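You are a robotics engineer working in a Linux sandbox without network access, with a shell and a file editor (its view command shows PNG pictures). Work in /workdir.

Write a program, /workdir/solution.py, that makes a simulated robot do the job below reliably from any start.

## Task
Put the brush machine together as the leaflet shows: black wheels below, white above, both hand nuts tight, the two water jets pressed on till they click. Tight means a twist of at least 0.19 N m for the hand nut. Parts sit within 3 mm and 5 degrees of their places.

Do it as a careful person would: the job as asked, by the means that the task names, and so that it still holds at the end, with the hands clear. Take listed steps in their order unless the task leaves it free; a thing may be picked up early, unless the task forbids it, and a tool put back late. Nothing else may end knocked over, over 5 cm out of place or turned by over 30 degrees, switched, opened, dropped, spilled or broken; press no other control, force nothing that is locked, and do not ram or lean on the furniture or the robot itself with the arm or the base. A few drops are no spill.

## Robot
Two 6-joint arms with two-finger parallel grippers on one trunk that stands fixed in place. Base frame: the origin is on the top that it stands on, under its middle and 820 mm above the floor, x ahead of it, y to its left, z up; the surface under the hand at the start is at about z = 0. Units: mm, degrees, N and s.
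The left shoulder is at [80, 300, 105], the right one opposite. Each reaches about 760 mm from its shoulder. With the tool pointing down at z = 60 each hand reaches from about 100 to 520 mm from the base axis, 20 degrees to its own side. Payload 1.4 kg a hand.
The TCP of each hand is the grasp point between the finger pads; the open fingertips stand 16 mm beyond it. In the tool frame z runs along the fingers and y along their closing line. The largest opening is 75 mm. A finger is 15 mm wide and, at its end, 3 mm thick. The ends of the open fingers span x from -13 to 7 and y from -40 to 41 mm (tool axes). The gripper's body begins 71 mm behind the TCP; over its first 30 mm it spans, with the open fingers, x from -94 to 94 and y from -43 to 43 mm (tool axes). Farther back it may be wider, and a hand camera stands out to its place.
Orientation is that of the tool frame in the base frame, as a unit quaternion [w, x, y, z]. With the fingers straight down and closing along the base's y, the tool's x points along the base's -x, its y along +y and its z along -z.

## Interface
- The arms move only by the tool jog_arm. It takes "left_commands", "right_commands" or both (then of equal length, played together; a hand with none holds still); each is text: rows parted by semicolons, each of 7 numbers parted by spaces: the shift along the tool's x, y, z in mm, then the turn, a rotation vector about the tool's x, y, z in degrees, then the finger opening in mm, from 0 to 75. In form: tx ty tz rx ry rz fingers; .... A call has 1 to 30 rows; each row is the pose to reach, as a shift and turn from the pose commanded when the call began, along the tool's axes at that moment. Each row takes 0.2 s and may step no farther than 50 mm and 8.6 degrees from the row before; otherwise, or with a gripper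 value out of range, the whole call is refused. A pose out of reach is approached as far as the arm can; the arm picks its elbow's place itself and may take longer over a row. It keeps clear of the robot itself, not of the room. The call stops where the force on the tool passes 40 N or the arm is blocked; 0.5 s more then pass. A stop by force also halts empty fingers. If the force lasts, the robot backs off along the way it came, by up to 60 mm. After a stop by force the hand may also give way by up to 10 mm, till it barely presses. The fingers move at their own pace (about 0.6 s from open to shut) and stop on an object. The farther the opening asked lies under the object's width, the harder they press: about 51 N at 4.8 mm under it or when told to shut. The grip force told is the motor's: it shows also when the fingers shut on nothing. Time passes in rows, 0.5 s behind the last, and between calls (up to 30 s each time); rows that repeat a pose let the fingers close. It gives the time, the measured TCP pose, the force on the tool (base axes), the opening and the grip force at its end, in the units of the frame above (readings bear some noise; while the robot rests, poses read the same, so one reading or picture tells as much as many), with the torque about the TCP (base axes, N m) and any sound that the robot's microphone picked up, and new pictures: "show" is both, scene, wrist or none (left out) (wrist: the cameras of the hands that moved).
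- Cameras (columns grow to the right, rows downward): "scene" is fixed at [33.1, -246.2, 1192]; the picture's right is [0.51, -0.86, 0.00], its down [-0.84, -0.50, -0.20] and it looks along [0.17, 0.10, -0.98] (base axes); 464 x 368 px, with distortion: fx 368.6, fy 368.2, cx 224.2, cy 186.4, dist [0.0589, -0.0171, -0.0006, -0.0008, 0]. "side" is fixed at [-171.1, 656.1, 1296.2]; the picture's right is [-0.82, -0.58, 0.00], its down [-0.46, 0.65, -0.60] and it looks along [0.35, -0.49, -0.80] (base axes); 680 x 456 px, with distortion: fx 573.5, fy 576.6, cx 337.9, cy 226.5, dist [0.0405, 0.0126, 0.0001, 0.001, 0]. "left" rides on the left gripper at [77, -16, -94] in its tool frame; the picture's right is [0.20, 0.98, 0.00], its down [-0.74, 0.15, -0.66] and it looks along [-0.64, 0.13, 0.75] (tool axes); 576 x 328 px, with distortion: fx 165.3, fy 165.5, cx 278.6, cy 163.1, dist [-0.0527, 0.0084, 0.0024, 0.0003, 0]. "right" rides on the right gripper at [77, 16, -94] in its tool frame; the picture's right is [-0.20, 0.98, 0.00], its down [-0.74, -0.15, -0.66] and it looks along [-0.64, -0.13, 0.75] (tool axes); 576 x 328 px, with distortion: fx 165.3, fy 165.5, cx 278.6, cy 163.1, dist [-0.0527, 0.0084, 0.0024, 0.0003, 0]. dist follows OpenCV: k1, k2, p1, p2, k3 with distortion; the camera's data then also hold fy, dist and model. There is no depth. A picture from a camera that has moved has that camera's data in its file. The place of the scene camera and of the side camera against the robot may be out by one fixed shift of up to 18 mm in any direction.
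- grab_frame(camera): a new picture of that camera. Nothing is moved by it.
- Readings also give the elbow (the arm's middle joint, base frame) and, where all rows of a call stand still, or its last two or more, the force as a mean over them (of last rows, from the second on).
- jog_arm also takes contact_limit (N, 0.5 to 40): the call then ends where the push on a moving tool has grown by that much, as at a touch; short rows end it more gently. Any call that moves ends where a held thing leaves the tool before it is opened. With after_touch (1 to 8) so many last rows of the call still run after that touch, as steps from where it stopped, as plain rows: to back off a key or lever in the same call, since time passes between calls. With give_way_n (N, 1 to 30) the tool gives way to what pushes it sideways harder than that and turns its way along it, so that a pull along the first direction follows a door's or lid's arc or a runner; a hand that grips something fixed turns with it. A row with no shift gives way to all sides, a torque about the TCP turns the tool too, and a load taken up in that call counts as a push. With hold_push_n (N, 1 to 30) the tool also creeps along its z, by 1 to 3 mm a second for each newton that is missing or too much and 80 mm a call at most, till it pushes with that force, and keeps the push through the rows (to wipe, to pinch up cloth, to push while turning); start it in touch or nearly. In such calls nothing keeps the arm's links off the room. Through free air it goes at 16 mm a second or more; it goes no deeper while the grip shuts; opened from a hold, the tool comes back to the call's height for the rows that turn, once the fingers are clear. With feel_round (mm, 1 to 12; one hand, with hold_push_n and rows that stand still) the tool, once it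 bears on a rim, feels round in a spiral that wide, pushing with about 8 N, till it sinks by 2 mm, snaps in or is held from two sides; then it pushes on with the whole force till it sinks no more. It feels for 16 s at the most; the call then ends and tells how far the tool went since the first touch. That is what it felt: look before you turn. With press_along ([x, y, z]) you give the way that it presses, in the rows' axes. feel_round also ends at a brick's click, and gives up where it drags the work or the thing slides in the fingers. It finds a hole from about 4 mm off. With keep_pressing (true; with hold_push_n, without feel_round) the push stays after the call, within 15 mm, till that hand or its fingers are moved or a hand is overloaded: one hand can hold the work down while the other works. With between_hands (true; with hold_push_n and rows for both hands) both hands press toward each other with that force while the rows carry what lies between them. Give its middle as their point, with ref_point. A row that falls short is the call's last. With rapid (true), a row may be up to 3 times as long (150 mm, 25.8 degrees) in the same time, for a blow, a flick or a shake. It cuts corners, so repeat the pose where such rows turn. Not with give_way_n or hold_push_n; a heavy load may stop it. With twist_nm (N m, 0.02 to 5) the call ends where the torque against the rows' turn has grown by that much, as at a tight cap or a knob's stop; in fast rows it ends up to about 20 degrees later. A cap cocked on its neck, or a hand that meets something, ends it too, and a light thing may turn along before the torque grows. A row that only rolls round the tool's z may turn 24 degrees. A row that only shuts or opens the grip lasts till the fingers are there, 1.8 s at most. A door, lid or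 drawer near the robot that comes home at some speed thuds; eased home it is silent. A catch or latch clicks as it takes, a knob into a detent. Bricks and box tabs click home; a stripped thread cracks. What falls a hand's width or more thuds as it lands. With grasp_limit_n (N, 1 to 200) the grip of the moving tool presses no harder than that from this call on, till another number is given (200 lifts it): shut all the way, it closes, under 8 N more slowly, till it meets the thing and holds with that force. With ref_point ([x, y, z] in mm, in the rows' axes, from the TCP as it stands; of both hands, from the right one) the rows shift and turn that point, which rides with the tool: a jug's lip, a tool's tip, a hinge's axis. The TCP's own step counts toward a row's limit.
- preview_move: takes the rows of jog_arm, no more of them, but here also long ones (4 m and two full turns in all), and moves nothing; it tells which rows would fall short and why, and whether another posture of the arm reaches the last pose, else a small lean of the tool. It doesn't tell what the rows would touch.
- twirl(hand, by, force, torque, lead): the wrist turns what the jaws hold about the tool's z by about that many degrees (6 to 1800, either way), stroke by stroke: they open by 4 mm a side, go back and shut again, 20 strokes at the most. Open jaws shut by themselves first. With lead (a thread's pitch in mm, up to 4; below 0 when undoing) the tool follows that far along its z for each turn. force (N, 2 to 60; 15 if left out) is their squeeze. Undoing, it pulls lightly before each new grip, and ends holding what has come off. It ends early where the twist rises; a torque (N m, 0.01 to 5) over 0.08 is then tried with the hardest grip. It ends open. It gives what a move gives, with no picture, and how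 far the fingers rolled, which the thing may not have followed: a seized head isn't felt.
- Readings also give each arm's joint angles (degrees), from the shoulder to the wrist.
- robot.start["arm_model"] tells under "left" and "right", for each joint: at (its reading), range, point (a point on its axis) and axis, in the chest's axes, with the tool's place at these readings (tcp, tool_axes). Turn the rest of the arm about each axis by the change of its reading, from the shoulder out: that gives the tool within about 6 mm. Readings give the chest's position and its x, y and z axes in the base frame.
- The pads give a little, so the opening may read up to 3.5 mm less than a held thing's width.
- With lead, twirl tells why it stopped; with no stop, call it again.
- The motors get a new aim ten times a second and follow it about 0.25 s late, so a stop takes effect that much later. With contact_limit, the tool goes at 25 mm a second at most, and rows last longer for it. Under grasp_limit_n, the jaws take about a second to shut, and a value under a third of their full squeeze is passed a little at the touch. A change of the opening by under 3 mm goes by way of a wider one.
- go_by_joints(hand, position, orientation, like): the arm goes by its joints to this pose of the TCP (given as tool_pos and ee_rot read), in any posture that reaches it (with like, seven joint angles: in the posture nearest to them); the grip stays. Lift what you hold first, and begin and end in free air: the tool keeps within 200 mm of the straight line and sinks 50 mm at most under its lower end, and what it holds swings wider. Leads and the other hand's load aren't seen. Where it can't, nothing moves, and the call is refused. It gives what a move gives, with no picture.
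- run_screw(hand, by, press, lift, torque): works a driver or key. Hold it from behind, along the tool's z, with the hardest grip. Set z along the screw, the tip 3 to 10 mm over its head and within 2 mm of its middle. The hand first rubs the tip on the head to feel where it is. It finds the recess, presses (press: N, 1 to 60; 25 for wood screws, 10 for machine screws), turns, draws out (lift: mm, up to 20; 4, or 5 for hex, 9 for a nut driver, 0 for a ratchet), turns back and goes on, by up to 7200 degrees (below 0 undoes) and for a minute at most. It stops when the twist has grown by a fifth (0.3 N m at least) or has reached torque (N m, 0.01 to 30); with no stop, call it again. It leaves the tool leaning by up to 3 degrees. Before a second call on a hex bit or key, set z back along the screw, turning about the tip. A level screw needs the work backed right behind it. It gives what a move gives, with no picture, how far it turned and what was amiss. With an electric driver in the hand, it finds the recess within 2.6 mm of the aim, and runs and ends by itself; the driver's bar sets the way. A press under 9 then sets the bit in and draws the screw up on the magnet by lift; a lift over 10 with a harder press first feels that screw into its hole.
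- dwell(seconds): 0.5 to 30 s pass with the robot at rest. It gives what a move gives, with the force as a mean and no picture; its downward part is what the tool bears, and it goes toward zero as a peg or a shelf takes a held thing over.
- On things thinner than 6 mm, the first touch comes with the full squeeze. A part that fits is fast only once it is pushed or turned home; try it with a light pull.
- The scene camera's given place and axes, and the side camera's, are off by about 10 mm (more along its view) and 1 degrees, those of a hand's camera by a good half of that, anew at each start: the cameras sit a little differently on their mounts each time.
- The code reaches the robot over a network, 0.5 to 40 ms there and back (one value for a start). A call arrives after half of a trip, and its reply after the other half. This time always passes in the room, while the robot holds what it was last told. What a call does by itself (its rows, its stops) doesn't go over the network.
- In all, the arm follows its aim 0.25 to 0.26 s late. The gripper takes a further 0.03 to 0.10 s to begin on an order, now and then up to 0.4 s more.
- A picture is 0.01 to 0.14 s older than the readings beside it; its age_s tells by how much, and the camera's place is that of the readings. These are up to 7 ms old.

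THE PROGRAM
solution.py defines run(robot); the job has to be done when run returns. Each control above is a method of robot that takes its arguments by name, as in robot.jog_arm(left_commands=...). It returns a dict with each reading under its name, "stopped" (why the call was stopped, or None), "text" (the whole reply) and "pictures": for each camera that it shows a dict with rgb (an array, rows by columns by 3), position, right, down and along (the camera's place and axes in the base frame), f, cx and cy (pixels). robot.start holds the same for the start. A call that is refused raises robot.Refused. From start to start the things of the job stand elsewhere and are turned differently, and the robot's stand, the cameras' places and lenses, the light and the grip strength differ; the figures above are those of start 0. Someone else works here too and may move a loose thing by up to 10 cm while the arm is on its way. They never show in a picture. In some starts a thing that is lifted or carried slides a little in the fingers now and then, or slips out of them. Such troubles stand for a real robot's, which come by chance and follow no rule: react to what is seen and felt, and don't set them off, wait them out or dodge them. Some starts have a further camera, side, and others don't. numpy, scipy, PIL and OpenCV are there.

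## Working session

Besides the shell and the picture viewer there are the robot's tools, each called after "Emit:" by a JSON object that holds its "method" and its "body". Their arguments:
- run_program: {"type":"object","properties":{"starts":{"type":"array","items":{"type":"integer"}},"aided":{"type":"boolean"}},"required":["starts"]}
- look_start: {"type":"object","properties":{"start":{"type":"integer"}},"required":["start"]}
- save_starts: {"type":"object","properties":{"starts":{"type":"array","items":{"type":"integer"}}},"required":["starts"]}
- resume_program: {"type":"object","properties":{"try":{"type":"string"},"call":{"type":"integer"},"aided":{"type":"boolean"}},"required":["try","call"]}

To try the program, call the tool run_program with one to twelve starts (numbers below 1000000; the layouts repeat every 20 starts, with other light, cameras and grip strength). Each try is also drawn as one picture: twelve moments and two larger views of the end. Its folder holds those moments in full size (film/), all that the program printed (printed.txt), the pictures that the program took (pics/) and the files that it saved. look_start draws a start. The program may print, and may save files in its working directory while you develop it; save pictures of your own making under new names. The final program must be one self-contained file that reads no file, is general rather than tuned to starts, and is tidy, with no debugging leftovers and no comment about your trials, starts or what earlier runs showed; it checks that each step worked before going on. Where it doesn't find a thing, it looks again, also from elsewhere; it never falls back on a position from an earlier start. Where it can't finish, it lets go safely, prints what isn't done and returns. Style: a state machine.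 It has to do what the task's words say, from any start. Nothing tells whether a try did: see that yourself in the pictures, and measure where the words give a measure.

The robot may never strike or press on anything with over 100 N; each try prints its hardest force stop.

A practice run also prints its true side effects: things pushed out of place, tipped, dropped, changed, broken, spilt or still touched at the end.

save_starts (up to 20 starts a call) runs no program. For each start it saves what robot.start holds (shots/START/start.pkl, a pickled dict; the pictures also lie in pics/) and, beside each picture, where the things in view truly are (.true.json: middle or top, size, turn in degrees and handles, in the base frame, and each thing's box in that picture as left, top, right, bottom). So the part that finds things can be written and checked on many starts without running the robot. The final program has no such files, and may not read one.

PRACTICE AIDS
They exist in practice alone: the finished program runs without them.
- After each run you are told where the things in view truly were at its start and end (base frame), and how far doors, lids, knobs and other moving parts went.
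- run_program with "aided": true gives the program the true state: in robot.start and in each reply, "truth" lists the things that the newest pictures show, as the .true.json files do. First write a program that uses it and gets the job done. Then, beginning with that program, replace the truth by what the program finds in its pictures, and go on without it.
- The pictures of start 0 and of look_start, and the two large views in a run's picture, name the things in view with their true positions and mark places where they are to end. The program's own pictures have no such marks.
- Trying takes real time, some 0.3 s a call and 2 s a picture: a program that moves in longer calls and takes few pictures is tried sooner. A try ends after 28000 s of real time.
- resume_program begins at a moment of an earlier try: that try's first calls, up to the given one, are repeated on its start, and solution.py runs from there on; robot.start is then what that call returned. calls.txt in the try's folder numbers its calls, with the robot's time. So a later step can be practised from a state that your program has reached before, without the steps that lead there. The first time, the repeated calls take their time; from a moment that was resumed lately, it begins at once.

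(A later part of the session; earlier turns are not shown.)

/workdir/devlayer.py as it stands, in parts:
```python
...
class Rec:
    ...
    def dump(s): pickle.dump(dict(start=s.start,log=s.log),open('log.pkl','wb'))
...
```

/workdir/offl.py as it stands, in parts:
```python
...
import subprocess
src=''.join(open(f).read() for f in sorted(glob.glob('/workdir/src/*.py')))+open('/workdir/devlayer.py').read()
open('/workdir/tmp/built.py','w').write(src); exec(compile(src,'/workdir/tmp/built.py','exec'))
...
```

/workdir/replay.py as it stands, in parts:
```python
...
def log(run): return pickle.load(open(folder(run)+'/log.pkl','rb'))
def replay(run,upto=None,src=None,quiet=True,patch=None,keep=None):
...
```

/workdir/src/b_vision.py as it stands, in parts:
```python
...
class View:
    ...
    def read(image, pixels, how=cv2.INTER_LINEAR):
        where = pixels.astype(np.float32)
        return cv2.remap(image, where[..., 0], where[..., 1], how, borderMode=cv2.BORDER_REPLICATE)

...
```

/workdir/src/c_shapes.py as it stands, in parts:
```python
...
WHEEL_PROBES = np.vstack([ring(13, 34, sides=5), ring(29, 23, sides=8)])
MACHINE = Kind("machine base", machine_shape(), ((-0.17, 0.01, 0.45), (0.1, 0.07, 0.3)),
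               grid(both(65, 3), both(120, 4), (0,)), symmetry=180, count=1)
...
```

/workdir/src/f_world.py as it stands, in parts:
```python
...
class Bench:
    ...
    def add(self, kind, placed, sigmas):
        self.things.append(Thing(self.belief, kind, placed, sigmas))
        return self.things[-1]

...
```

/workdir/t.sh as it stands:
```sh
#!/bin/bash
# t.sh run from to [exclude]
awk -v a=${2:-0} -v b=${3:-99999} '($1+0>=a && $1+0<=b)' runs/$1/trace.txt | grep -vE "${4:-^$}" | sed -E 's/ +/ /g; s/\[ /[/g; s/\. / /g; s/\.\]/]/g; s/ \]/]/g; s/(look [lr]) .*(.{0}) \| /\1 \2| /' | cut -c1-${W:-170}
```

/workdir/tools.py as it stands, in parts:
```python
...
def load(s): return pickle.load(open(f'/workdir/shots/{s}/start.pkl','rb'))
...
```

```bash
cd /workdir && cp -r src old/src_011 && W=200 ./t.sh 011_start48 845 885 '!! None'
```

```text
845 1812 fingers 55.0 F[-3.3 0.8 -4.6] w54.7
847 1815 > verify
848 1815 look r | macbas[-2 -2.6 -0.2] y-0.3
848 1815 > choose
848 1815 plan splgua right direct True at [515.5 -469.4 11.9] head 90 pitch 40 q [-13 47 52 71 130 -104]
848 1815 > pick
852 1828 settle [0.3 -0 2.6 -0.1 -0.7 0.1] droop [0.5 -2.7 4 -3.4 0.4 -1.2]
853 1828 look r | splgua[-2.6 -3.6 -0.6] y-0.3 macbas[-2 -2.6 -0.2] y-0.3
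856 1831 look r | macbas[-2 -2.6 -0.2] y-0.3
859 1843 settle [-0 -0.7 6.6 -0.4 -1.1 -0.1] droop [1 -6.8 -2.6 -5.8 1.2 -1.3]
859 1843 TROUBLE pick: the fingers do not get down to the splash guard
859 1843 > recover
861 1845 fingers 34.0 F[-1.3 -0.4 0.4] w33.8
862 1846 > choose
862 1846 plan splgua right direct True at [516.6 -469.7 11.9] head 90 pitch 40 q [-13 48 50 73 129 -104]
862 1846 > pick
865 1856 settle [-0.1 -0.1 0.5 0 0.2 -0.3] droop [0.6 4.1 -4.2 4.5 1.4 0.3]
866 1856 look r | splgua[-2.5 -3.1 -0.7] y-0.5 t1.7/2 macbas[-2 -2.6 -0.2] y-0.3
869 1859 look r | macbas[-2 -2.6 -0.2] y-0.3
872 1871 settle [0.8 -0.3 6.5 -0.3 -0.9 0.1] droop [0.4 -6.8 -5.3 1.9 2 -1.6]
872 1871 TROUBLE pick: the fingers do not get down to the splash guard
872 1871 > recover
874 1872 fingers 34.0 F[-0.4 0.1 0] w33.8
875 1874 > choose
875 1874 plan splgua right direct True at [516.6 -470.2 11.9] head 90 pitch 40 q [-13 51 45 77 130 -103]
875 1874 > pick
878 1884 settle [-0.4 -0.5 -0.4 0 0 -0.1] droop [-0.4 -6.8 3.4 0.6 1.1 -0.3]
879 1884 look r | splgua[-1.7 -3.4 -0.7] y-0.4 t2.5/3 macbas[-2 -2.6 -0.2] y-0.3
882 1887 look r | macbas[-2 -2.6 -0.2] y-0.3
885 1899 settle [0.8 -0.4 6.7 -0.5 -1.1 -0.2] droop [-0.3 -6.8 -8.5 -4.3 4.6 -2.1]
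885 1899 TROUBLE pick: the fingers do not get down to the splash guard
885 1899 > recover
```

```bash
cd /workdir && cat calls.py; cat replay.py
```

```text
import sys,numpy as np
from replay import log
np.set_printoptions(precision=1,suppress=True,linewidth=200)
L=log(sys.argv[1])['log']; a,b=int(sys.argv[2]),int(sys.argv[3]); h=sys.argv[4] if len(sys.argv)>4 else 'right'
for n in range(a,min(b,len(L))+1):
    nm,k,e=L[n-1]
    rows=len(k.get(h+'_commands','').split(';'))
    o={x:v for x,v in k.items() if 'commands' not in x}
    print(n,nm,rows,o if nm!='go_by_joints' else '',*( [e['clock'],np.array(e[h+'_tool_pos']),'F',np.array(e[h+'_ft_force']),'T',e[h+'_wrist_torque'],'w',e[h+'_grip_width'],e[h+'_finger_force'],e['stopped']] if h+'_tool_pos' in e else []),*[ (t['name'][:8],t['centre'],t['yaw'],t['tilt']) for t in e.get('truth') or [] if len(sys.argv)>5 and sys.argv[5] in t['name']])
"""replay(run, upto=None, src=None): re-run a try's program on its logged replies. Gives the namespace and the looks."""
import sys, pickle, glob, os, io, contextlib, numpy as np, cv2
from tools import sheet, save
class Done(BaseException): pass
class Replay:
    class Refused(Exception): pass
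    def __init__(s,L,upto): s.start=L['start']; s.L=L['log']; s.n=0; s.upto=upto or len(s.L)
    def __getattr__(s,name):
        def call(**kw):
            if s.n>=min(s.upto,len(s.L)): raise Done
            nm,k,e=s.L[s.n]; s.n+=1
            if nm!=name: print('DIVERGED at',s.n,nm,name,file=sys.stderr); raise Done
            if 'refused' in e: raise s.Refused(e['refused'])
            e=dict(e)
            if e.get('pictures'): e['pictures']={c:{**p,'rgb':cv2.imdecode(np.frombuffer(p['rgb'],np.uint8),1)} for c,p in e['pictures'].items()}
            return e
        return call
def folder(run): return sorted(glob.glob(f'/workdir/runs/{run}'))[0]
def log(run): return pickle.load(open(folder(run)+'/log.pkl','rb'))
def replay(run,upto=None,src=None,quiet=True,patch=None,keep=None):
    path=src or folder(run)+'/solution.py'; G={}
    exec(compile(open(path).read(),path,'exec'),G)
    R=Replay(log(run),upto); looks={}; G['looks']=looks
    old=G['Bench'].look
    def look(b,arm,*a,**k):
        r=old(b,arm,*a,**k); view=r[0]
        if keep is None or R.n in keep: looks[R.n]=dict(view=view,names=[t.kind.name for t in b.in_sight(arm,view)],pairs=[(t.kind.shape,t.seen_from(arm.camera)[0]) for t in b.in_sight(arm,view)],hand=(getattr(b,'hands_in_view',None) or b.hand_in_view)(arm),camera=arm.camera.place(),tool=arm.place())
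        return r
    G['Bench'].look=look
    init=G['Job'].__init__
    def ini(j,*a): G['J']=j; init(j,*a)
    G['Job'].__init__=ini
    if patch: patch(G)
    G['Rec'].dump=lambda s:None
    cwd=os.getcwd(); os.chdir('/workdir/tmp')
    try:
        with contextlib.redirect_stdout(io.StringIO() if quiet else sys.stdout): G['run'](R)
    except Done: pass
    os.chdir(cwd)
    return G
def overlay(G,view,pairs,scene=(),scale=2,crop=None,gamma=.7,marks=True):
    im=(255*(view.rgb/255)**gamma).astype(np.uint8); im=cv2.resize(im,None,fx=scale,fy=scale,interpolation=cv2.INTER_CUBIC)
    for e,(s,T) in zip(G['outlines'](view,pairs,scene),pairs) if marks else ():
        if not len(e.points): continue
        px=G['edge_pixels'](view,e,T)[0]; nr,way,m=G['match_edges'](view,e,T,1)
        for p,w,mm in zip(px,way,m):
            cv2.circle(im,tuple(np.round(((p+.5)*scale-.5)*4).astype(int)),4,(0,255,0) if abs(w)<1.2 and mm>.25 else (255,0,255),-1,cv2.LINE_AA,2)
    if crop: im=im[int(crop[1]*scale):int(crop[3]*scale),int(crop[0]*scale):int(crop[2]*scale)]
    return im
def show(G,ns,name='v.png',cols=2,**k):
    sheet(name,[(n,overlay(G,G['looks'][n]['view'],G['looks'][n]['pairs'],G['looks'][n]['hand'],**k)) for n in ns],cols)
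def raw(run,ns,name='v.png',cols=2,scale=2,crop=None,gamma=.7):
    L=log(run)['log']; it=[]
    for n in ns:
        p=list(L[n-1][2]['pictures'].values())[0]; im=cv2.imdecode(np.frombuffer(p['rgb'],np.uint8),1)
        it.append((n,(255*(im/255)**gamma).astype(np.uint8)))
    sheet(name,it,cols,scale,crop)
if __name__=='__main__':
    ns=[int(x) for x in sys.argv[2].split(',')]; opt=eval('dict(%s)'%(sys.argv[3] if len(sys.argv)>3 else ''))
    if opt.pop('raw',0): raw(sys.argv[1],ns,**opt)
    else: show(replay(sys.argv[1],max(ns)+1,keep=ns),ns,**opt)
```

```bash
cd /workdir && python3 calls.py 011_start48 851 862 right guard | cut -c1-260; timeout 500 python3 replay.py 011_start48 853,856 "scale=2,cols=1,raw=1"
```

```text
851 jog_arm 2 {} 1824.2 [ 517.6 -548.6  168.1] F [-12.7   1.3  -4.3] T [-0.03, -0.1, -0.01] w 33.8 0.0 None ('splash g', [519.0, -466.0, 70.0], -90.0, 0)
852 jog_arm 18 {} 1828.3 [ 519.9 -548.3  159.8] F [-0.3  0.1  0.9] T [0.03, 0.01, 0.03] w 33.8 0.1 None ('splash g', [519.0, -466.0, 70.0], -90.0, 0)
853 grab_frame 1 {'camera': 'right'} ('splash g', [519.0, -466.0, 70.0], -90.0, 0)
854 jog_arm 4 {} 1829.7 [ 519.4 -549.8  148.4] F [2.  0.6 3.4] T [-0.02, 0.06, -0.03] w 33.8 0.2 None ('splash g', [519.0, -466.0, 70.0], -90.0, 0)
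855 jog_arm 4 {} 1831.1 [ 521.7 -547.4  138. ] F [ 7.1 -1.1  5.8] T [0.33, 0.07, 0.04] w 33.8 0.1 None ('splash g', [520.0, -466.0, 70.0], -90.0, 1)
856 grab_frame 1 {'camera': 'right'} ('splash g', [520.0, -466.0, 70.0], -90.0, 1)
857 jog_arm 17 {} 1835.1 [ 522.9 -548.1  138.3] F [ 3.1 -0.3  2.3] T [0.33, 0.01, 0.03] w 33.8 0.1 None ('splash g', [521.0, -467.0, 70.0], -90.0, 2)
858 jog_arm 17 {} 1839.0 [ 522.5 -549.3  138.2] F [-5.9  1.3  0.7] T [0.35, -0.02, 0.03] w 33.8 0.0 None ('splash g', [521.0, -467.0, 70.0], -90.0, 2)
859 jog_arm 17 {} 1843.0 [ 521.7 -549.7  138.3] F [0.9 0.5 4.8] T [0.54, -0.03, -0.01] w 33.8 0.1 None ('splash g', [521.0, -467.0, 70.0], -90.0, 2)
860 go_by_joints 1  1843.7 [ 522.1 -549.3  139. ] F [ 0.7 -0.6  1.9] T [0.38, -0.01, 0.0] w 33.8 0.0 None ('splash g', [521.0, -467.0, 70.0], -90.0, 2)
861 jog_arm 2 {} 1844.7 [ 522.1 -549.3  139.1] F [-1.3 -0.4  0.4] T [0.1, -0.01, 0.0] w 33.8 0.1 None ('splash g', [521.0, -467.0, 70.0], -90.0, 2)
862 jog_arm 5 {} 1846.2 [ 517.9 -548.6  155.4] F [-12.2   1.2  -3.7] T [-0.01, -0.03, 0.06] w 33.8 0.1 None ('splash g', [521.0, -467.0, 70.0], -90.0, 2)
```

```bash
cd /workdir && for r in 011_start4[0349] 011_start50; do :; done; for r in 011_start40 011_start43 011_start44 011_start49 011_start50 011_start61 011_start42 011_start62; do echo == $r; grep -n -A14 "plan splgua" runs/$r/trace.txt | grep -vE '!! None|> ' | sed -E 's/ +/ /g; s/\[ /[/g; s/(look [lr]) .* \| /\1 | /' | cut -c1-150 | head -9; done; diff old/src_010/c_shapes.py src/c_shapes.py | grep -A2 -B2 -i guard; diff old/src_010/g_plan.py src/g_plan.py
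```

```text
== 011_start40
728:869 1893 plan splgua right direct True at [516. -468.9 11.8] head 90 pitch 37 q [-13. 45. 54. 70. 128. -104.]
730-874 1910 settle [0. -0.4 -0.2 0. -0.3 -0.3] droop [0.6 0.9 2.4 0.5 -1. 1.1]
731-875 1910 look r | splgua[-2.6 -2.9 -0.7] y-0.1 macbas[-2.6 -2.3 -0.1] y-0.2
732-878 1913 look r | macbas[-2.5 -2.3 -0.1] y-0.2
733-881 1925 settle [-1.1 0.2 0.1 -0.1 0.2 -0.1] droop [1.3 3.2 -0.3 0.8 0.6 1.2]
734-882 1926 fingers 0 F[-0.4 -0.2 -0.4] w5.6
735-883 1926 look r | macbas[-2.5 -2.3 -0.1] y-0.2
737-889 1953 look l | macbas[-2.6 -2.3 -0.1] y-0.2
738-890 1953 look l | macbas[-2.6 -2.3 -0.1] y-0.2
== 011_start43
696:851 1787 plan splgua right direct True at [516.5 -469.7 11.7] head 90 pitch 40 q [-13. 48. 51. 72. 130. -100.]
698-856 1804 settle [0.2 -0.1 -0.3 0. -0.1 -0. ] droop [0.5 -1.7 -4.6 4.6 -0.1 1.1]
699-857 1804 look r | splgua[-2.7 -4.3 -0.8] y-0.1 macbas[-2.4 -3. -0.1] y-0.1
700-860 1807 look r | macbas[-2.4 -3. -0.1] y-0.1
701-863 1819 settle [-1. -0.5 6.2 -0.4 -0.4 -0.1] droop [1.2 -6.8 -5.7 -2.4 2. 1.2]
702-863 1819 TROUBLE pick: the fingers do not get down to the splash guard
704-865 1821 fingers 34.0 F[-0.4 0.6 0.9] w33.6
706:866 1822 plan splgua right direct True at [516.3 -470.5 11.7] head 90 pitch 40 q [-13. 49. 49. 73. 130. -100.]
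708-869 1832 settle [-0.9 -0.2 -7.8 0.4 1.1 -0.2] droop [0.7 4.9 0.8 1.7 0.9 1.7]
== 011_start44
726:865 1867 plan splgua right direct True at [514.7 -469.5 11.8] head 90 pitch 37 q [-14. 44. 55. 69. 127. -103.]
728-869 1884 settle [1.6 1.8 -4.2 0.2 0.3 0.2] droop [1. 6.8 -2.5 3.5 -1.5 0.9]
729-870 1884 look r | splgua[-3.5 -4.2 -0.7] y-0.4 macbas[-2.5 -2.6 -0.1] y-0.4
730-873 1886 look r | macbas[-2.5 -2.6 -0.1] y-0.4
731-875 1894 settle [-0.1 0.3 0.2 -0.1 -0.1 0.1] droop [1.7 5.2 1. 1. -1. 0.6]
732-876 1896 fingers 0 F[6.2 0. 1.4] w5.6
733-877 1896 look r | macbas[-2.5 -2.6 -0.1] y-0.4
735-883 1923 retrace MOVED splgua
736-883 1923 look l | macbas[-2.5 -2.6 -0.1] y-0.4
== 011_start49
653:792 1743 plan splgua right direct True at [517.2 -468.5 11.8] head 90 pitch 37 q [-13. 41. 61. 64. 129. -107.]
655-796 1756 settle [-0.2 1.8 -1.3 0.3 -0.2 0.1] droop [1. -1.8 7.2 -3.1 -0.2 0.3]
656-797 1756 look r | splgua[-0.4 -1.8 -0.7] y-0.1 macbas[-1.8 -1.7 -0.2] y0.0
657-800 1759 look r | macbas[-1.8 -1.7 -0.2] y0.0
658-802 1767 settle [-1. 0.6 -0.5 0.1 0.4 0.1] droop [1.4 -2.1 3.3 -0.6 -0.6 0.8]
659-803 1769 fingers 0 F[-5.2 1.3 -0.3] w5.3
660-804 1769 look r | macbas[-1.8 -1.7 -0.2] y0.0
662-810 1795 look l | macbas[-1.8 -1.7 -0.2] y0.0
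663-811 1795 look l | macbas[-1.8 -1.7 -0.2] y0.0
== 011_start50
690:838 1816 plan splgua right direct True at [515.2 -468.2 11.9] head 90 pitch 40 q [-13. 48. 51. 72. 128. -110.]
692-843 1837 settle [-0.8 -0.3 0.6 -0.1 -0.2 0. ] droop [-0.2 -3.1 -0.4 0.6 -0.1 -0.6]
693-844 1837 look r | splgua[-3.7 -2.6 -0.6] y-0.5 macbas[-2.5 -1. -0.1] y-0.4
694-847 1840 look r | macbas[-2.5 -1. -0.1] y-0.4
695-850 1852 settle [1.2 -0.2 6. -0.5 -0.8 0.1] droop [0.8 -6.8 -7.5 0.4 2.9 0.1]
696-850 1852 TROUBLE pick: the fingers do not get down to the splash guard
698-852 1854 fingers 34.0 F[0.7 0.7 0.3] w34.3
700:853 1855 plan splgua right direct True at [515.6 -468.7 11.9] head 90 pitch 40 q [-13. 49. 49. 74. 128. -110.]
702-856 1865 settle [0.4 -0.7 -4.7 0.1 0.4 -0. ] droop [0.2 -0.9 0.4 -1.3 1.5 0.1]
== 011_start61
717:870 1805 plan splgua right direct True at [519.1 -467.8 11.8] head 90 pitch 40 q [-11. 48. 52. 73. 132. -112.]
719-875 1826 settle [1.1 1.1 -0.3 0. -0.2 0.3] droop [1.1 -3.7 4.4 -3.3 -0.3 -0.8]
720-876 1826 look r | splgua[0.9 -1.9 -0.7] y0.4 macbas[-2.3 -3.2 -0.3] y0.4
721-879 1829 look r | macbas[-2.3 -3.2 -0.3] y0.4
722-882 1842 settle [0. -0.6 6.2 -0.5 -0.6 0.1] droop [1.3 -6.8 -4.2 -4.1 4.2 -1.4]
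723-882 1842 TROUBLE pick: the fingers do not get down to the splash guard
725-884 1843 fingers 34.0 F[0.6 -0.5 1.6] w33.7
727:885 1845 plan splgua right direct True at [519.8 -467.8 11.8] head 90 pitch 40 q [-11. 48. 51. 74. 132. -111.]
729-888 1855 settle [-0.5 0.1 -0.2 0.4 0.1 -0.3] droop [0.4 -2.1 -2.3 2.6 0.9 1.2]
== 011_start42
718:902 1828 plan splgua right direct True at [514.7 -471.7 11.8] head 90 pitch 40 q [-12. 57. 35. 84. 129. -103.]
720-906 1846 settle [-1.4 -0.1 1.3 0.2 -0.6 -0.1] droop [0.2 2.3 -3.3 4. 0.7 -1.1]
721-907 1846 look r | splgua[0.5 -6.1 -0.8] y-0.3 t2.6/0 macbas[-2.9 -4.2 -0.3] y-0.4
722-907 1846 TROUBLE pick: the splash guard is not where it was
724-909 1847 fingers 34.0 F[-0.9 0. -0.1] w33.9
727-913 1859 look r | 
728-913 1859 find splash guard [517.7 -472.8 12. ] [-2.3 -6.8 -0.5] y-0.5
729-913 1859 look r | 
731:913 1859 plan splgua right direct True at [517.7 -472.9 12.4] head 90 pitch 40 q [-12. 59. 30. 87. 129. -103.]
== 011_start62
746:927 1851 plan splgua right direct True at [514.9 -472. 11.9] head 90 pitch 40 q [-13. 56. 37. 83. 129. -104.]
748-932 1872 settle [-1.3 0.5 0.3 0.1 0.2 0.1] droop [0.1 -6.8 8.7 -0. -0.8 -0.9]
749-933 1872 look r | splgua[1.3 -6. -0.7] y-0.2 t2.9/0 macbas[-2.4 -4.3 -0.4] y-0.4
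750-936 1876 look r | macbas[-2.4 -4.3 -0.4] y-0.4
751-936 1876 TROUBLE pick: the splash guard is not between the fingers
753-938 1878 fingers 34.0 F[8.2 -1.4 4.9] w33.5
756-942 1890 look r | 
757-942 1890 find splash guard [517.9 -473. 12. ] [1.9 -7. -0.5] y-0.6 t0.0/4
758-942 1890 look r | 
23,25c23,25
< def lifting(kind, height):
<     """The step that lifts a part. The guard also leans toward the robot as it rises, or the wrist could not follow."""
<     return np.array([0, 0, height, 0, -np.clip(height / 5 - 5, 0, 8) * (kind is GUARD), 0])
---
> def lifting(kind, height, share=1.0):
>     """The step that lifts a part. The guard may also lean toward the robot as it rises, for the wrist to follow."""
>     return np.array([0, 0, height, 0, -share * np.clip(2 + height / 7, 0, 12) * (kind is GUARD), 0])
37,38c37,38
<     def best_of(self, arm, tools, bulk, lift, ignored=()):
<         """The cost and the best of the tool poses that is in reach, there and after the lift, and clear of things."""
---
>     def best_of(self, arm, tools, bulk, lifts, ignored=()):
>         """The cost and the best of the tool poses that is clear of things, and in reach after each of the lifts."""
44c44
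<             postures = [arm.angles_for(at) for at in (tool, nudged(tool, lift))]
---
>             postures = [arm.angles_for(nudged(tool, lift)) for lift in lifts]
64c64
<                                   lifting(kind, 45), [part])
---
>                                   [lifting(kind, height) for height in (0, 45)], [part])
71c71
<         cost, tool = self.best_of(arm, tools, hand[hand[:, 2] < -20], lifting(kind, rise))
---
>         cost, tool = self.best_of(arm, tools, hand[hand[:, 2] < -20], [lifting(kind, height) for height in (0, rise)])
```

View /workdir/tmp/v.png

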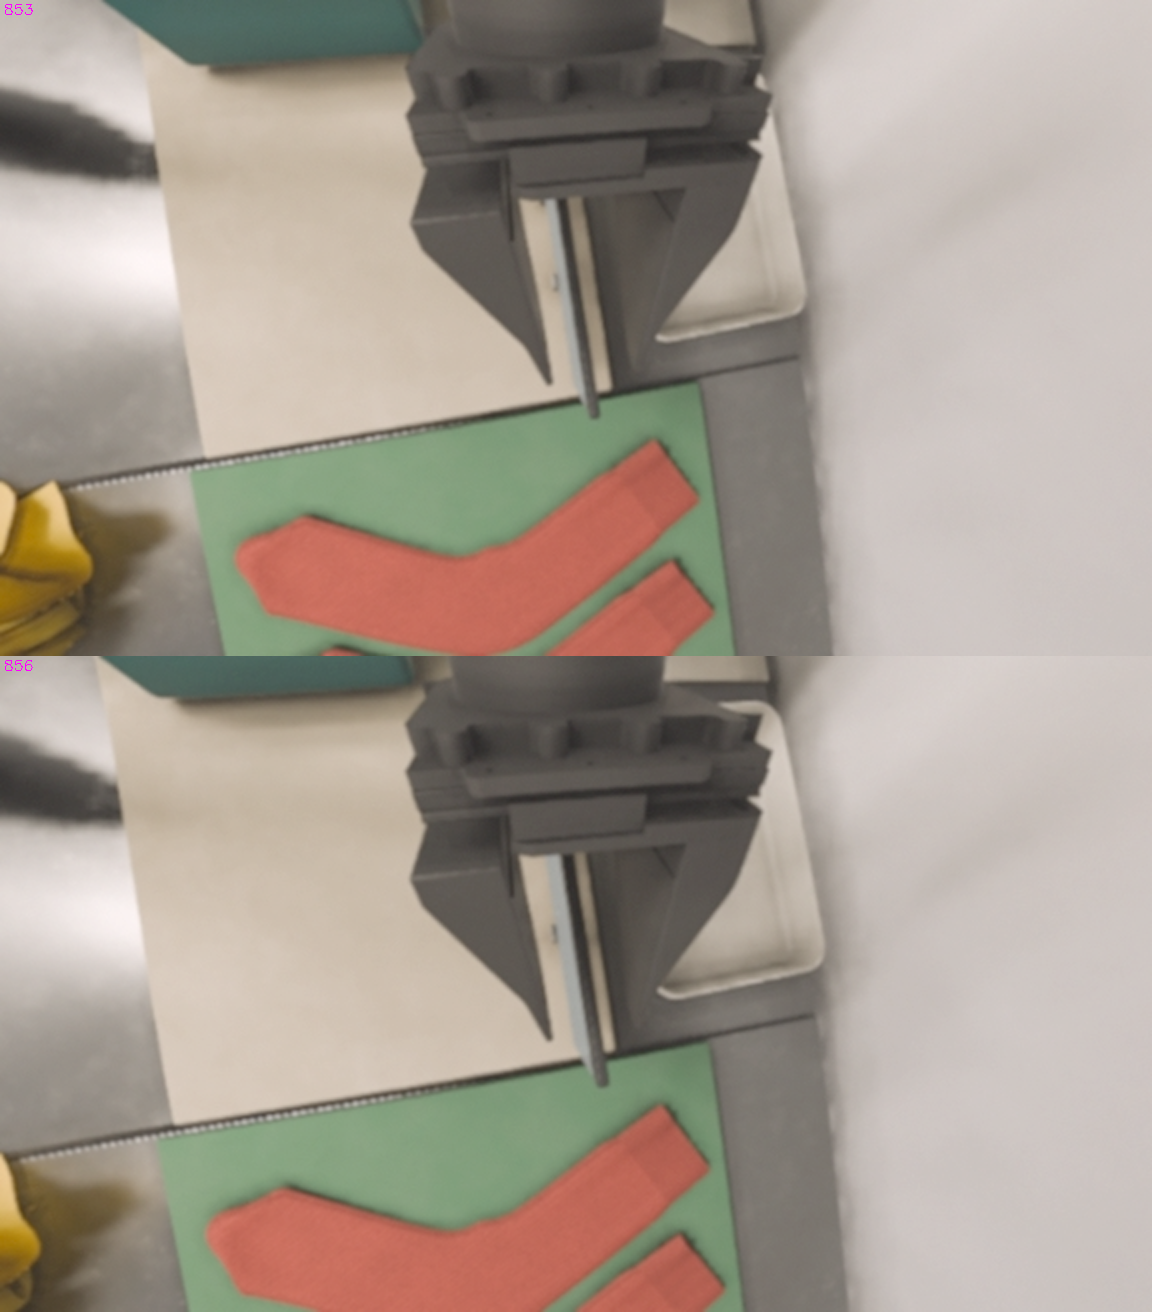

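```bash
cd /workdir && cat g3.py; echo ------; cat g4.py; grep -n "GUARD = " -A4 old/src_010/c_shapes.py; grep -n "kind is GUARD" -A2 old/src_010/g_plan.py; for r in runs/010_start*; do echo $r $(grep -h "plan splgua" $r/trace.txt | head -1 | sed -E 's/ +/ /g' | cut -d' ' -f10-) ; done
```

```text
from tools import load
exec(compile(open('/workdir/solution.py').read().split('# ----- development layer')[0],'s','exec'))
np.set_printoptions(precision=0,suppress=True,linewidth=200)
class R: start=load(1)
b=Bench(R); a=b.right
for pitch in (-28,-31,-34,-37,-40):
  for off in (-85,):
    print('pitch',pitch)
    for name,base,yaws in (('pick',(519,-466,12),(90,)),('seat',(428,-166,82),(-90,))):
      for h in ((0,45) if name=='pick' else (0,25,50,65)):
        s=''
        for lean in (0,3,6,9):
            T=pose(np.add(base,(0,0,h)),(0,-lean,0))@upright(yaw=yaws[0])@leaning((off,0,103),0,pitch)@pose(-TOE)
            q=a.angles_for(T); s+=' | %5.1f %s'%(a.chain.leeway(q),q)
        print(name,h,s)
------
import sys
from replay import *
np.set_printoptions(precision=0,suppress=True,linewidth=200)
run,n=sys.argv[1],int(sys.argv[2])
G=replay(run,n,keep=[]); globals().update({k:v for k,v in G.items() if not k.startswith('__')})
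b=J.bench; a=b.right; print(a.chain.limits.T, a.errors[:6])
g=b.of_kind(GUARD)[0]; print(g.place()[:3,3],yaw_of(g.place()))
pickle.dump((a.errors,g.place(),b.machine.place()),open('tmp/g4_%s.pkl'%run,'wb'))
for pitch in (-31,-37,-43):
  print('pitch',pitch)
  for name,base in (('pick',upright(g.place()[:3,3],90)),('seat',b.machine.place()@upright((POST_X,0,0),-90))):
      for h in ((0,20,45) if name=='pick' else (0,25,50,65)):
        s=''
        for lean in (0,4,8,12):
            T=nudged(base@leaning((-85,0,105),0,pitch)@pose(-TOE),(0,0,h,0,-lean,0))
            q=a.angles_for(T); s+=' | %5.1f %s'%(a.chain.leeway(q),q)
        print(name,h,s)
140:GUARD = Kind("splash guard", [Body(grid(both(1.5), both(120, 13), (103.4, 115)), "dark"),
141-                              Body(grid(both(1.5), both(120, 13), (0, 103.4)), "blue")],
142-             ((-0.08, -0.03, 0.58), (0.055, 0.05, 0.25)), grid((0,), both(100, 6), (45, 85)),
143-             symmetry=180, count=1, width=6, grip_level=105, pitches=(-37,), weight=1)
144-PARTS = (PAN, SOLE, JET, BLACK_WHEEL, SPACER, WHITE_WHEEL, DISC, NUT, GUARD)
25:    return np.array([0, 0, height, 0, -np.clip(height / 5 - 5, 0, 8) * (kind is GUARD), 0])
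26-
27-
--
57:        if kind is GUARD:
58-            grasps = [upright(yaw=yaw) @ leaning((-85, 0, kind.grip_level), 0, pitch) @ pose(-TOE) for yaw in (90, -90)]
59-        else:
runs/010_start20 516.4 -462.6 11.8] head 90 pitch 37 q [ -13. 45. 55. 69. 128. -104.]
runs/010_start21 524.6 -464.6 11.9] head 90 pitch 37 q [ -12. 49. 47. 76. 129. -112.]
runs/010_start22
runs/010_start23 525.8 -464.4 11.9] head 90 pitch 37 q [ -14. 48. 49. 74. 127. -101.]
runs/010_start24 513.6 -472.4 11.9] head 89 pitch 37 q [ -14. 44. 56. 68. 127. -104.]
runs/010_start25
runs/010_start27
runs/010_start28 520.6 -474.5 11.8] head 90 pitch 37 q [ -14. 48. 50. 73. 126. -104.]
runs/010_start29 509.7 -472.8 11.8] head 89 pitch 37 q [ -13. 41. 60. 64. 129. -107.]
runs/010_start30 522.4 -470.7 11.9] head 90 pitch 37 q [ -14. 48. 49. 74. 125. -110.]
runs/010_start34 520.7 -471.9 11.9] head 90 pitch 37 q [ -14. 48. 50. 73. 126. -106.]
runs/010_start41 526.1 -463.7 11.9] head 90 pitch 37 q [ -12. 49. 48. 76. 129. -112.]
```

```bash
cd /workdir && W=200 ./t.sh 011_start62 927 965 '!! None' | cut -c1-190; grep -E "^(933|936|946|949) .*look" runs/011_start62/trace.txt | cut -c1-250;  python3 calls.py 011_start62 930 938 right guard | cut -c1-260; timeout 500 python3 replay.py 011_start62 933,936,942 "scale=1.5,cols=1"
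```

```text
927 1851 look r | macbas[-2.4 -4.3 -0.4] y-0.4
927 1851 > choose
927 1851 plan splgua right direct True at [514.9 -472 11.9] head 90 pitch 40 q [-13 56 37 83 129 -104]
927 1851 > pick
932 1872 settle [-1.3 0.5 0.3 0.1 0.2 0.1] droop [0.1 -6.8 8.7 -0 -0.8 -0.9]
933 1872 look r | splgua[1.3 -6 -0.7] y-0.2 t2.9/0 macbas[-2.4 -4.3 -0.4] y-0.4
936 1876 look r | macbas[-2.4 -4.3 -0.4] y-0.4
936 1876 TROUBLE pick: the splash guard is not between the fingers
936 1876 > recover
938 1878 fingers 34.0 F[8.2 -1.4 4.9] w33.5
939 1879 > choose
939 1879 > search
942 1890 look r | 
942 1890 find splash guard [517.9 -473 12] [1.9 -7 -0.5] y-0.6 t0.0/4
942 1890 look r | 
942 1890 > choose
942 1890 plan splgua right direct True at [517.8 -472.9 11.9] head 88 pitch 40 q [-13 50 48 75 128 -104]
942 1890 > pick
945 1906 settle [1.7 -0.1 1.3 0.2 -0.4 -0.1] droop [0.1 -6.8 8.7 -0 -0.8 -0.9]
946 1906 look r | splgua[3.7 -6.6 -0.5] y-0.1 t2.6/4 macbas[-2.5 -4.3 -0.4] y-0.4
949 1909 look r | macbas[-2.5 -4.3 -0.4] y-0.4
949 1909 TROUBLE pick: the splash guard is not between the fingers
949 1909 > recover
951 1911 fingers 34.0 F[2.7 -0.5 0.7] w33.5
952 1912 > choose
952 1912 > search
955 1923 look r | 
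955 1923 find splash guard [518.2 -473.4 12] [2.2 -7.4 -0.5] y-0.5 t0.0/4
955 1923 look r | 
955 1923 > choose
955 1923 plan splgua right direct True at [518.2 -473.3 12.1] head 88 pitch 40 q [-13 50 48 75 128 -104]
955 1923 > pick
959 1943 settle [1.8 -0.1 0.3 -0.1 0.1 0] droop [-0 -6.8 9 -5.1 -1.7 -1.4]
960 1943 look r | splgua[4.3 -7.2 -0.3] y-0.1 t2.6/4 macbas[-2.5 -4.3 -0.4] y-0.4
963 1946 look r | macbas[-2.5 -4.3 -0.4] y-0.4
963 1946 TROUBLE pick: the splash guard is not between the fingers
963 1946 > recover
965 1948 fingers 34.0 F[8.4 -2 4.2] w33.5
933 1872   look r macbas:1.00 splgua:0.49 | splgua[ 1.3 -6.  -0.7] y-0.2 t2.9/0 macbas[-2.4 -4.3 -0.4] y-0.4
936 1876   look r macbas:0.50 splgua:0.16 | macbas[-2.4 -4.3 -0.4] y-0.4
946 1906   look r macbas:1.00 splgua:0.52 | splgua[ 3.7 -6.6 -0.5] y-0.1 t2.6/4 macbas[-2.5 -4.3 -0.4] y-0.4
949 1909   look r macbas:1.00 splgua:0.21 | macbas[-2.5 -4.3 -0.4] y-0.4
930 jog_arm 21 {} 1863.5 [ 527.6 -546.4  174.6] F [ 3.  -0.7  2.7] T [-0.01, -0.04, -0.04] w 33.5 0.0 None ('splash g', [519.0, -466.0, 70.0], -90.0, 0)
931 jog_arm 20 {} 1868.1 [ 525.7 -544.8  154.5] F [ 0.   0.2 -0.1] T [0.01, 0.0, 0.0] w 33.5 0.2 None ('splash g', [519.0, -466.0, 70.0], -90.0, 0)
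932 jog_arm 17 {} 1872.0 [ 525.  -544.5  151.9] F [-4.7  0.5 -1.2] T [0.02, 0.0, 0.02] w 33.5 0.1 None ('splash g', [519.0, -466.0, 70.0], -90.0, 0)
933 grab_frame 1 {'camera': 'right'} ('splash g', [519.0, -466.0, 70.0], -90.0, 0)
934 jog_arm 6 {} 1873.9 [ 535.9 -544.1  149.7] F [ 0.6 -0.6  1.9] T [0.01, 0.08, 0.05] w 33.5 0.1 None ('splash g', [519.0, -466.0, 70.0], -90.0, 0)
935 jog_arm 6 {} 1875.9 [ 539.9 -544.7  135.3] F [1.8 0.6 5.1] T [0.5, 0.04, -0.01] w 33.5 0.0 None ('splash g', [520.0, -466.0, 70.0], -90.0, 1)
936 grab_frame 1 {'camera': 'right'} ('splash g', [521.0, -466.0, 70.0], -90.0, 1)
937 go_by_joints 1  1876.8 [ 539.2 -544.9  129.1] F [-1.4 -0.8 -0.4] T [0.19, 0.02, 0.01] w 33.5 0.1 None ('splash g', [521.0, -466.0, 70.0], -90.0, 2)
938 jog_arm 2 {} 1877.7 [ 542.1 -546.   138.5] F [ 8.2 -1.4  4.9] T [0.4, 0.02, 0.0] w 33.5 0.0 None ('splash g', [520.0, -466.0, 70.0], -90.0, 1)
```

```bash
cd /workdir && W=200 ./t.sh 011_start54 284 308 '!! None' | cut -c1-190; python3 calls.py 011_start54 294 302 left | cut -c1-260; python3 - <<'E'
from replay import log
L=log('011_start54')['log']
for n in range(294,302):
    nm,k,e=L[n-1]; print(n,nm,e.get('left_joint angles'),e.get('refused'),{a:b for a,b in e.items() if 'reach' in a})
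print(L[296][1])
print(log('011_start54')['start']['arm_model']['left']['range'])
E
```

```text
284 577 look r | macbas[-3.2 0.3 -0.2] y-0.4
284 577 > choose
284 577 plan sparin left direct True at [234.3 376.9 12.3] head 90 pitch 44 q [5 -13 142 58 134 93]
284 577 > pick
288 597 settle [0.8 -0.1 1.1 -0.2 -0.7 0.1] droop [0.4 2.2 0.2 0.5 -0.1 -0.6]
289 597 look l | sparin[-1.7 2.9 0.4]
292 600 look l | 
293 604 settle [-0.2 -0.2 -0.7 0 0 0.1] droop [0.7 3.1 0.4 0.6 -0.1 0.7]
294 605 fingers 0 F[1.2 -0.1 -0.7] w26.5
295 605 look l | sparin[-1.6 2.4 0.1]
296 606 > bring
297 608 TROUBLE bring: the left arm was stopped: left hand out of reach, approached as far as the arm can
297 608 > recover
298 609 > bring
298 609 TROUBLE bring: no free way for the left arm
298 609 > recover
299 621 > set_down
299 621 TROUBLE set_down: no free way for the left arm
299 621 > recover
300 632 > bring
300 632 TROUBLE bring: no free way for the left arm
300 632 > recover
301 643 > set_down
301 643 TROUBLE set_down: no free way for the left arm
301 643 > recover
302 654 > bring
302 654 TROUBLE bring: no free way for the left arm
302 654 > recover
303 666 > set_down
303 666 TROUBLE set_down: no free way for the left arm
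303 666 > recover
304 676 > set_down
304 676 TROUBLE set_down: no free way for the left arm
304 676 > recover
305 687 > set_down
305 687 TROUBLE set_down: no free way for the left arm
305 687 > finish
308 706 TROUBLE Not done: spacer ring, spacer ring, white wheel, white wheel, clamp disc, clamp disc, hand nut, hand nut, splash guard
308 706 cpu 130
294 jog_arm 2 {} 604.6 [232.  368.3  32.3] F [ 1.2 -0.1 -0.7] T [-0.02, -0.01, -0.01] w 26.5 53.0 None
295 grab_frame 1 {'camera': 'left'}
296 jog_arm 6 {} 606.4 [229.5 370.5  65.6] F [ 0.  -0.8 -4.1] T [0.03, -0.09, -0.01] w 26.5 53.3 None
297 jog_arm 30 {} 608.5 [169.6 345.6  67.2] F [2.4 0.4 1.2] T [0.05, -0.03, -0.04] w 26.5 52.7 None
298 go_by_joints 1  609.2 [168.3 346.6  67.8] F [-1.7 -0.1  0.2] T [0.04, 0.04, 0.03] w 26.5 52.6 None
299 go_by_joints 1  620.6 [168.4 346.3  67.6] F [ 0.9 -0.1  0.5] T [0.0, -0.01, 0.04] w 26.5 53.0 None
300 go_by_joints 1  631.9 [168.4 346.3  67.6] F [-0.2  0.4 -0.7] T [0.01, 0.04, 0.0] w 26.5 52.9 None
301 go_by_joints 1  643.3 [168.3 346.3  67.6] F [0.7 0.1 0.8] T [-0.01, -0.01, -0.01] w 26.5 52.3 None
302 go_by_joints 1  654.0 [168.3 346.3  67.6] F [-1.  -0.3 -0.7] T [0.01, 0.0, 0.01] w 26.3 52.7 None
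294 jog_arm [5.8, -12.5, 0.0, 141.8, 58.2, 134.5, 93.5] None {}
295 grab_frame None None {}
296 jog_arm [5.0, -16.4, 0.0, 136.4, 66.9, 134.4, 92.4] None {}
297 jog_arm [19.2, -26.5, 0.0, 143.0, 82.7, 131.4, 110.7] None {'left hand out of reach, approached as far as the arm can': "row 6 (row 6: the arm would meet the robot's body; short by 4.0 mm and 0.0 degrees)"}
298 go_by_joints [19.2, -26.5, 0.0, 143.0, 83.2, 131.5, 111.1] None {}
299 go_by_joints [19.3, -26.5, 0.0, 143.0, 83.2, 131.5, 111.1] None {}
300 go_by_joints [19.3, -26.5, 0.0, 143.0, 83.2, 131.5, 111.1] None {}
301 go_by_joints [19.3, -26.5, 0.0, 143.0, 83.2, 131.5, 111.1] None {}
{'left_commands': '11.366 18.439 -0.268 -0.677 -0.056 0.850 0.000; 16.310 28.889 -4.070 -0.655 0.027 0.904 0.000; 20.387 39.514 -7.094 -0.664 0.005 0.942 0.000; 23.591 50.212 -9.348 -0.696 -0.126 0.962 0.000; 25.924 60.886 -10.849 -0.739 -0.368 0.960 0.000; 27.390 71.437 -11.617 -0.783 -0.722 0.932 0.000; 32.471 48.650 -27.034 2.850 1.707 4.070 0.000; 36.596 39.421 -37.332 4.899 3.333 7.511 0.000; 40.793 30.418 -48.012 7.072 4.866 11.009 0.000; 45.051 21.658 -59.056 9.369 6.298 14.560 0.000; 49.360 13.156 -70.445 11.787 7.622 18.158 0.000; 53.713 4.925 -82.162 14.323 8.833 21.800 0.000; 58.103 -3.025 -94.189 16.976 9.923 25.478 0.000; 62.522 -10.684 -106.508 19.744 10.887 29.189 0.000; 66.968 -18.045 -119.103 22.623 11.718 32.926 0.000; 71.436 -25.102 -131.960 25.612 12.410 36.682 0.000; 75.922 -31.849 -145.066 28.709 12.955 40.451 0.000; 80.426 -38.282 -158.409 31.910 13.349 44.226 0.000; 84.945 -44.397 -171.981 35.214 13.584 48.000 0.000; 89.479 -50.191 -185.772 38.618 13.654 51.764 0.000; 94.026 -55.657 -199.779 42.119 13.552 55.512 0.000; 98.586 -60.793 -213.997 45.716 13.270 59.233 0.000; 103.157 -65.590 -228.424 49.404 12.803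 62.919 0.000; 107.737 -70.042 -243.061 53.182 12.143 66.560 0.000; 112.324 -74.138 -257.909 57.046 11.282 70.146 0.000; 116.914 -77.869 -272.970 60.992 10.211 73.664 0.000; 121.502 -81.219 -288.247 65.018 8.924 77.104 0.000; 126.082 -84.174 -303.744 69.119 7.411 80.451 0.000; 130.643 -86.716 -319.464 73.290 5.664 83.693 0.000; 135.177 -88.824 -335.410 77.527 3.674 86.815 0.000'}
[[-148.0, 173.0], [-88.0, 118.0], [0.0, 0.0], [2.0, 175.0], [-88.0, 88.0], [2.0, 178.0], [-118.0, 118.0]]
```

View /workdir/tmp/v.png

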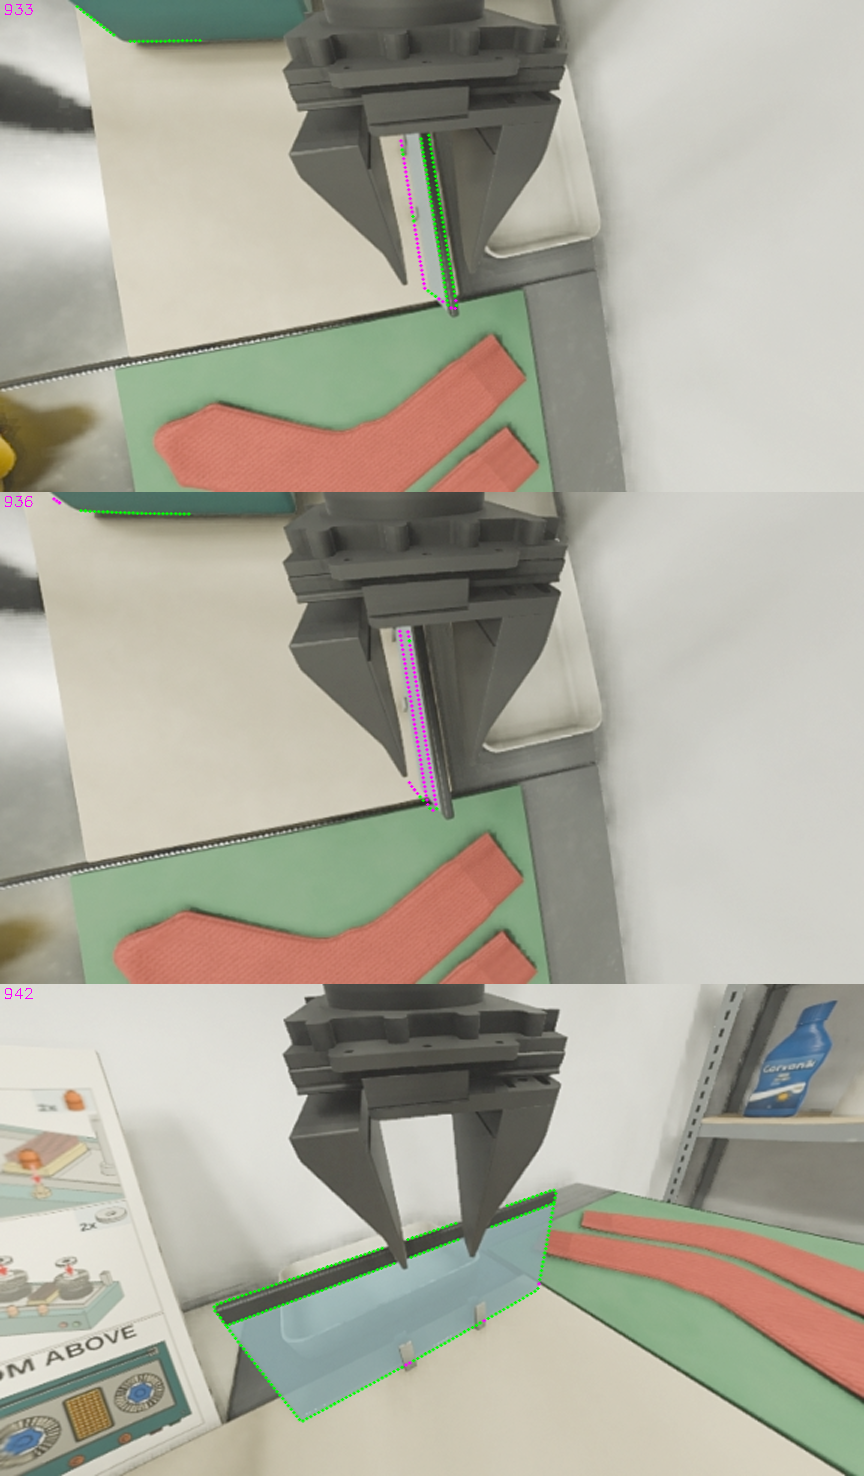

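```bash
cd /workdir && cat > snap.py <<'E'
"""snap.py run:n ... -> tmp/snap_run_n.pkl (arms' errors, angles, things); restore(name) rebuilds a Job under the current source."""
import sys, pickle, numpy as np
def take(run,n):
    from replay import replay, log
    G=replay(run,n,keep=[]); J=G['J']; b=J.bench
    who=lambda p: None if p is None else getattr(p,'side','machine')
    d=dict(start=log(run)['start'],to_do=len(J.to_do),
           arms={a.side:dict(errors=a.errors,angles=a.angles,aim=a.aim,width=a.width,camera=a.camera.pose,droop=a.droop) for a in (b.left,b.right)},
           things=[(t.kind.name,t.pose,who(t.parent),t in J.mounted.values()) for t in b.things])
    pickle.dump(d,open('/workdir/tmp/snap_%s_%d.pkl'%(run,n),'wb'))
def source():
    import glob
    G={}; exec(compile(''.join(open(f).read() for f in sorted(glob.glob('/workdir/src/*.py'))),'src','exec'),G); return G
def restore(G,name):
    d=pickle.load(open('/workdir/tmp/snap_%s.pkl'%name,'rb'))
    class R:
        start=d['start']
        class Refused(Exception): pass
    J=G['Job'](R); b=J.bench; J.to_do=J.to_do[len(J.to_do)-d['to_do']:]; J.located=True
    for a in (b.left,b.right):
        s=d['arms'][a.side]; a.errors,a.angles,a.aim,a.width,a.camera.pose,a.droop=(s[k] for k in('errors','angles','aim','width','camera','droop')); a.in_step=True
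    K={k.name:k for k in (G['MACHINE'],*G['PARTS'])}
    for name,p,parent,m in d['things']:
        t=b.add(K[name],p,[.3]*6)
        if name=='machine base': b.machine=t
        if parent: t.parent=getattr(b,parent)
        if parent in('left','right'): t.parent.held=t
        if m: J.mounted[len(J.mounted)]=t
    return J
if __name__=='__main__':
    for a in sys.argv[1:]:
        run,n=a.split(':'); take(run,int(n)); print(a,flush=True)
E
export OMP_NUM_THREADS=1 OPENBLAS_NUM_THREADS=1
(timeout 570 python3 snap.py 011_start45:120 011_start54:296 011_start54:298 011_start48:848 > tmp/s1.txt 2>&1 &) ; timeout 570 python3 snap.py 011_start62:927 011_start61:870 > tmp/s2.txt 2>&1; cat tmp/s1.txt tmp/s2.txt; ls tmp/snap*
```

```text
011_start45:120
011_start54:296
011_start54:298
011_start62:927
011_start61:870
tmp/snap_011_start45_120.pkl
tmp/snap_011_start54_296.pkl
tmp/snap_011_start54_298.pkl
tmp/snap_011_start61_870.pkl
tmp/snap_011_start62_927.pkl
```

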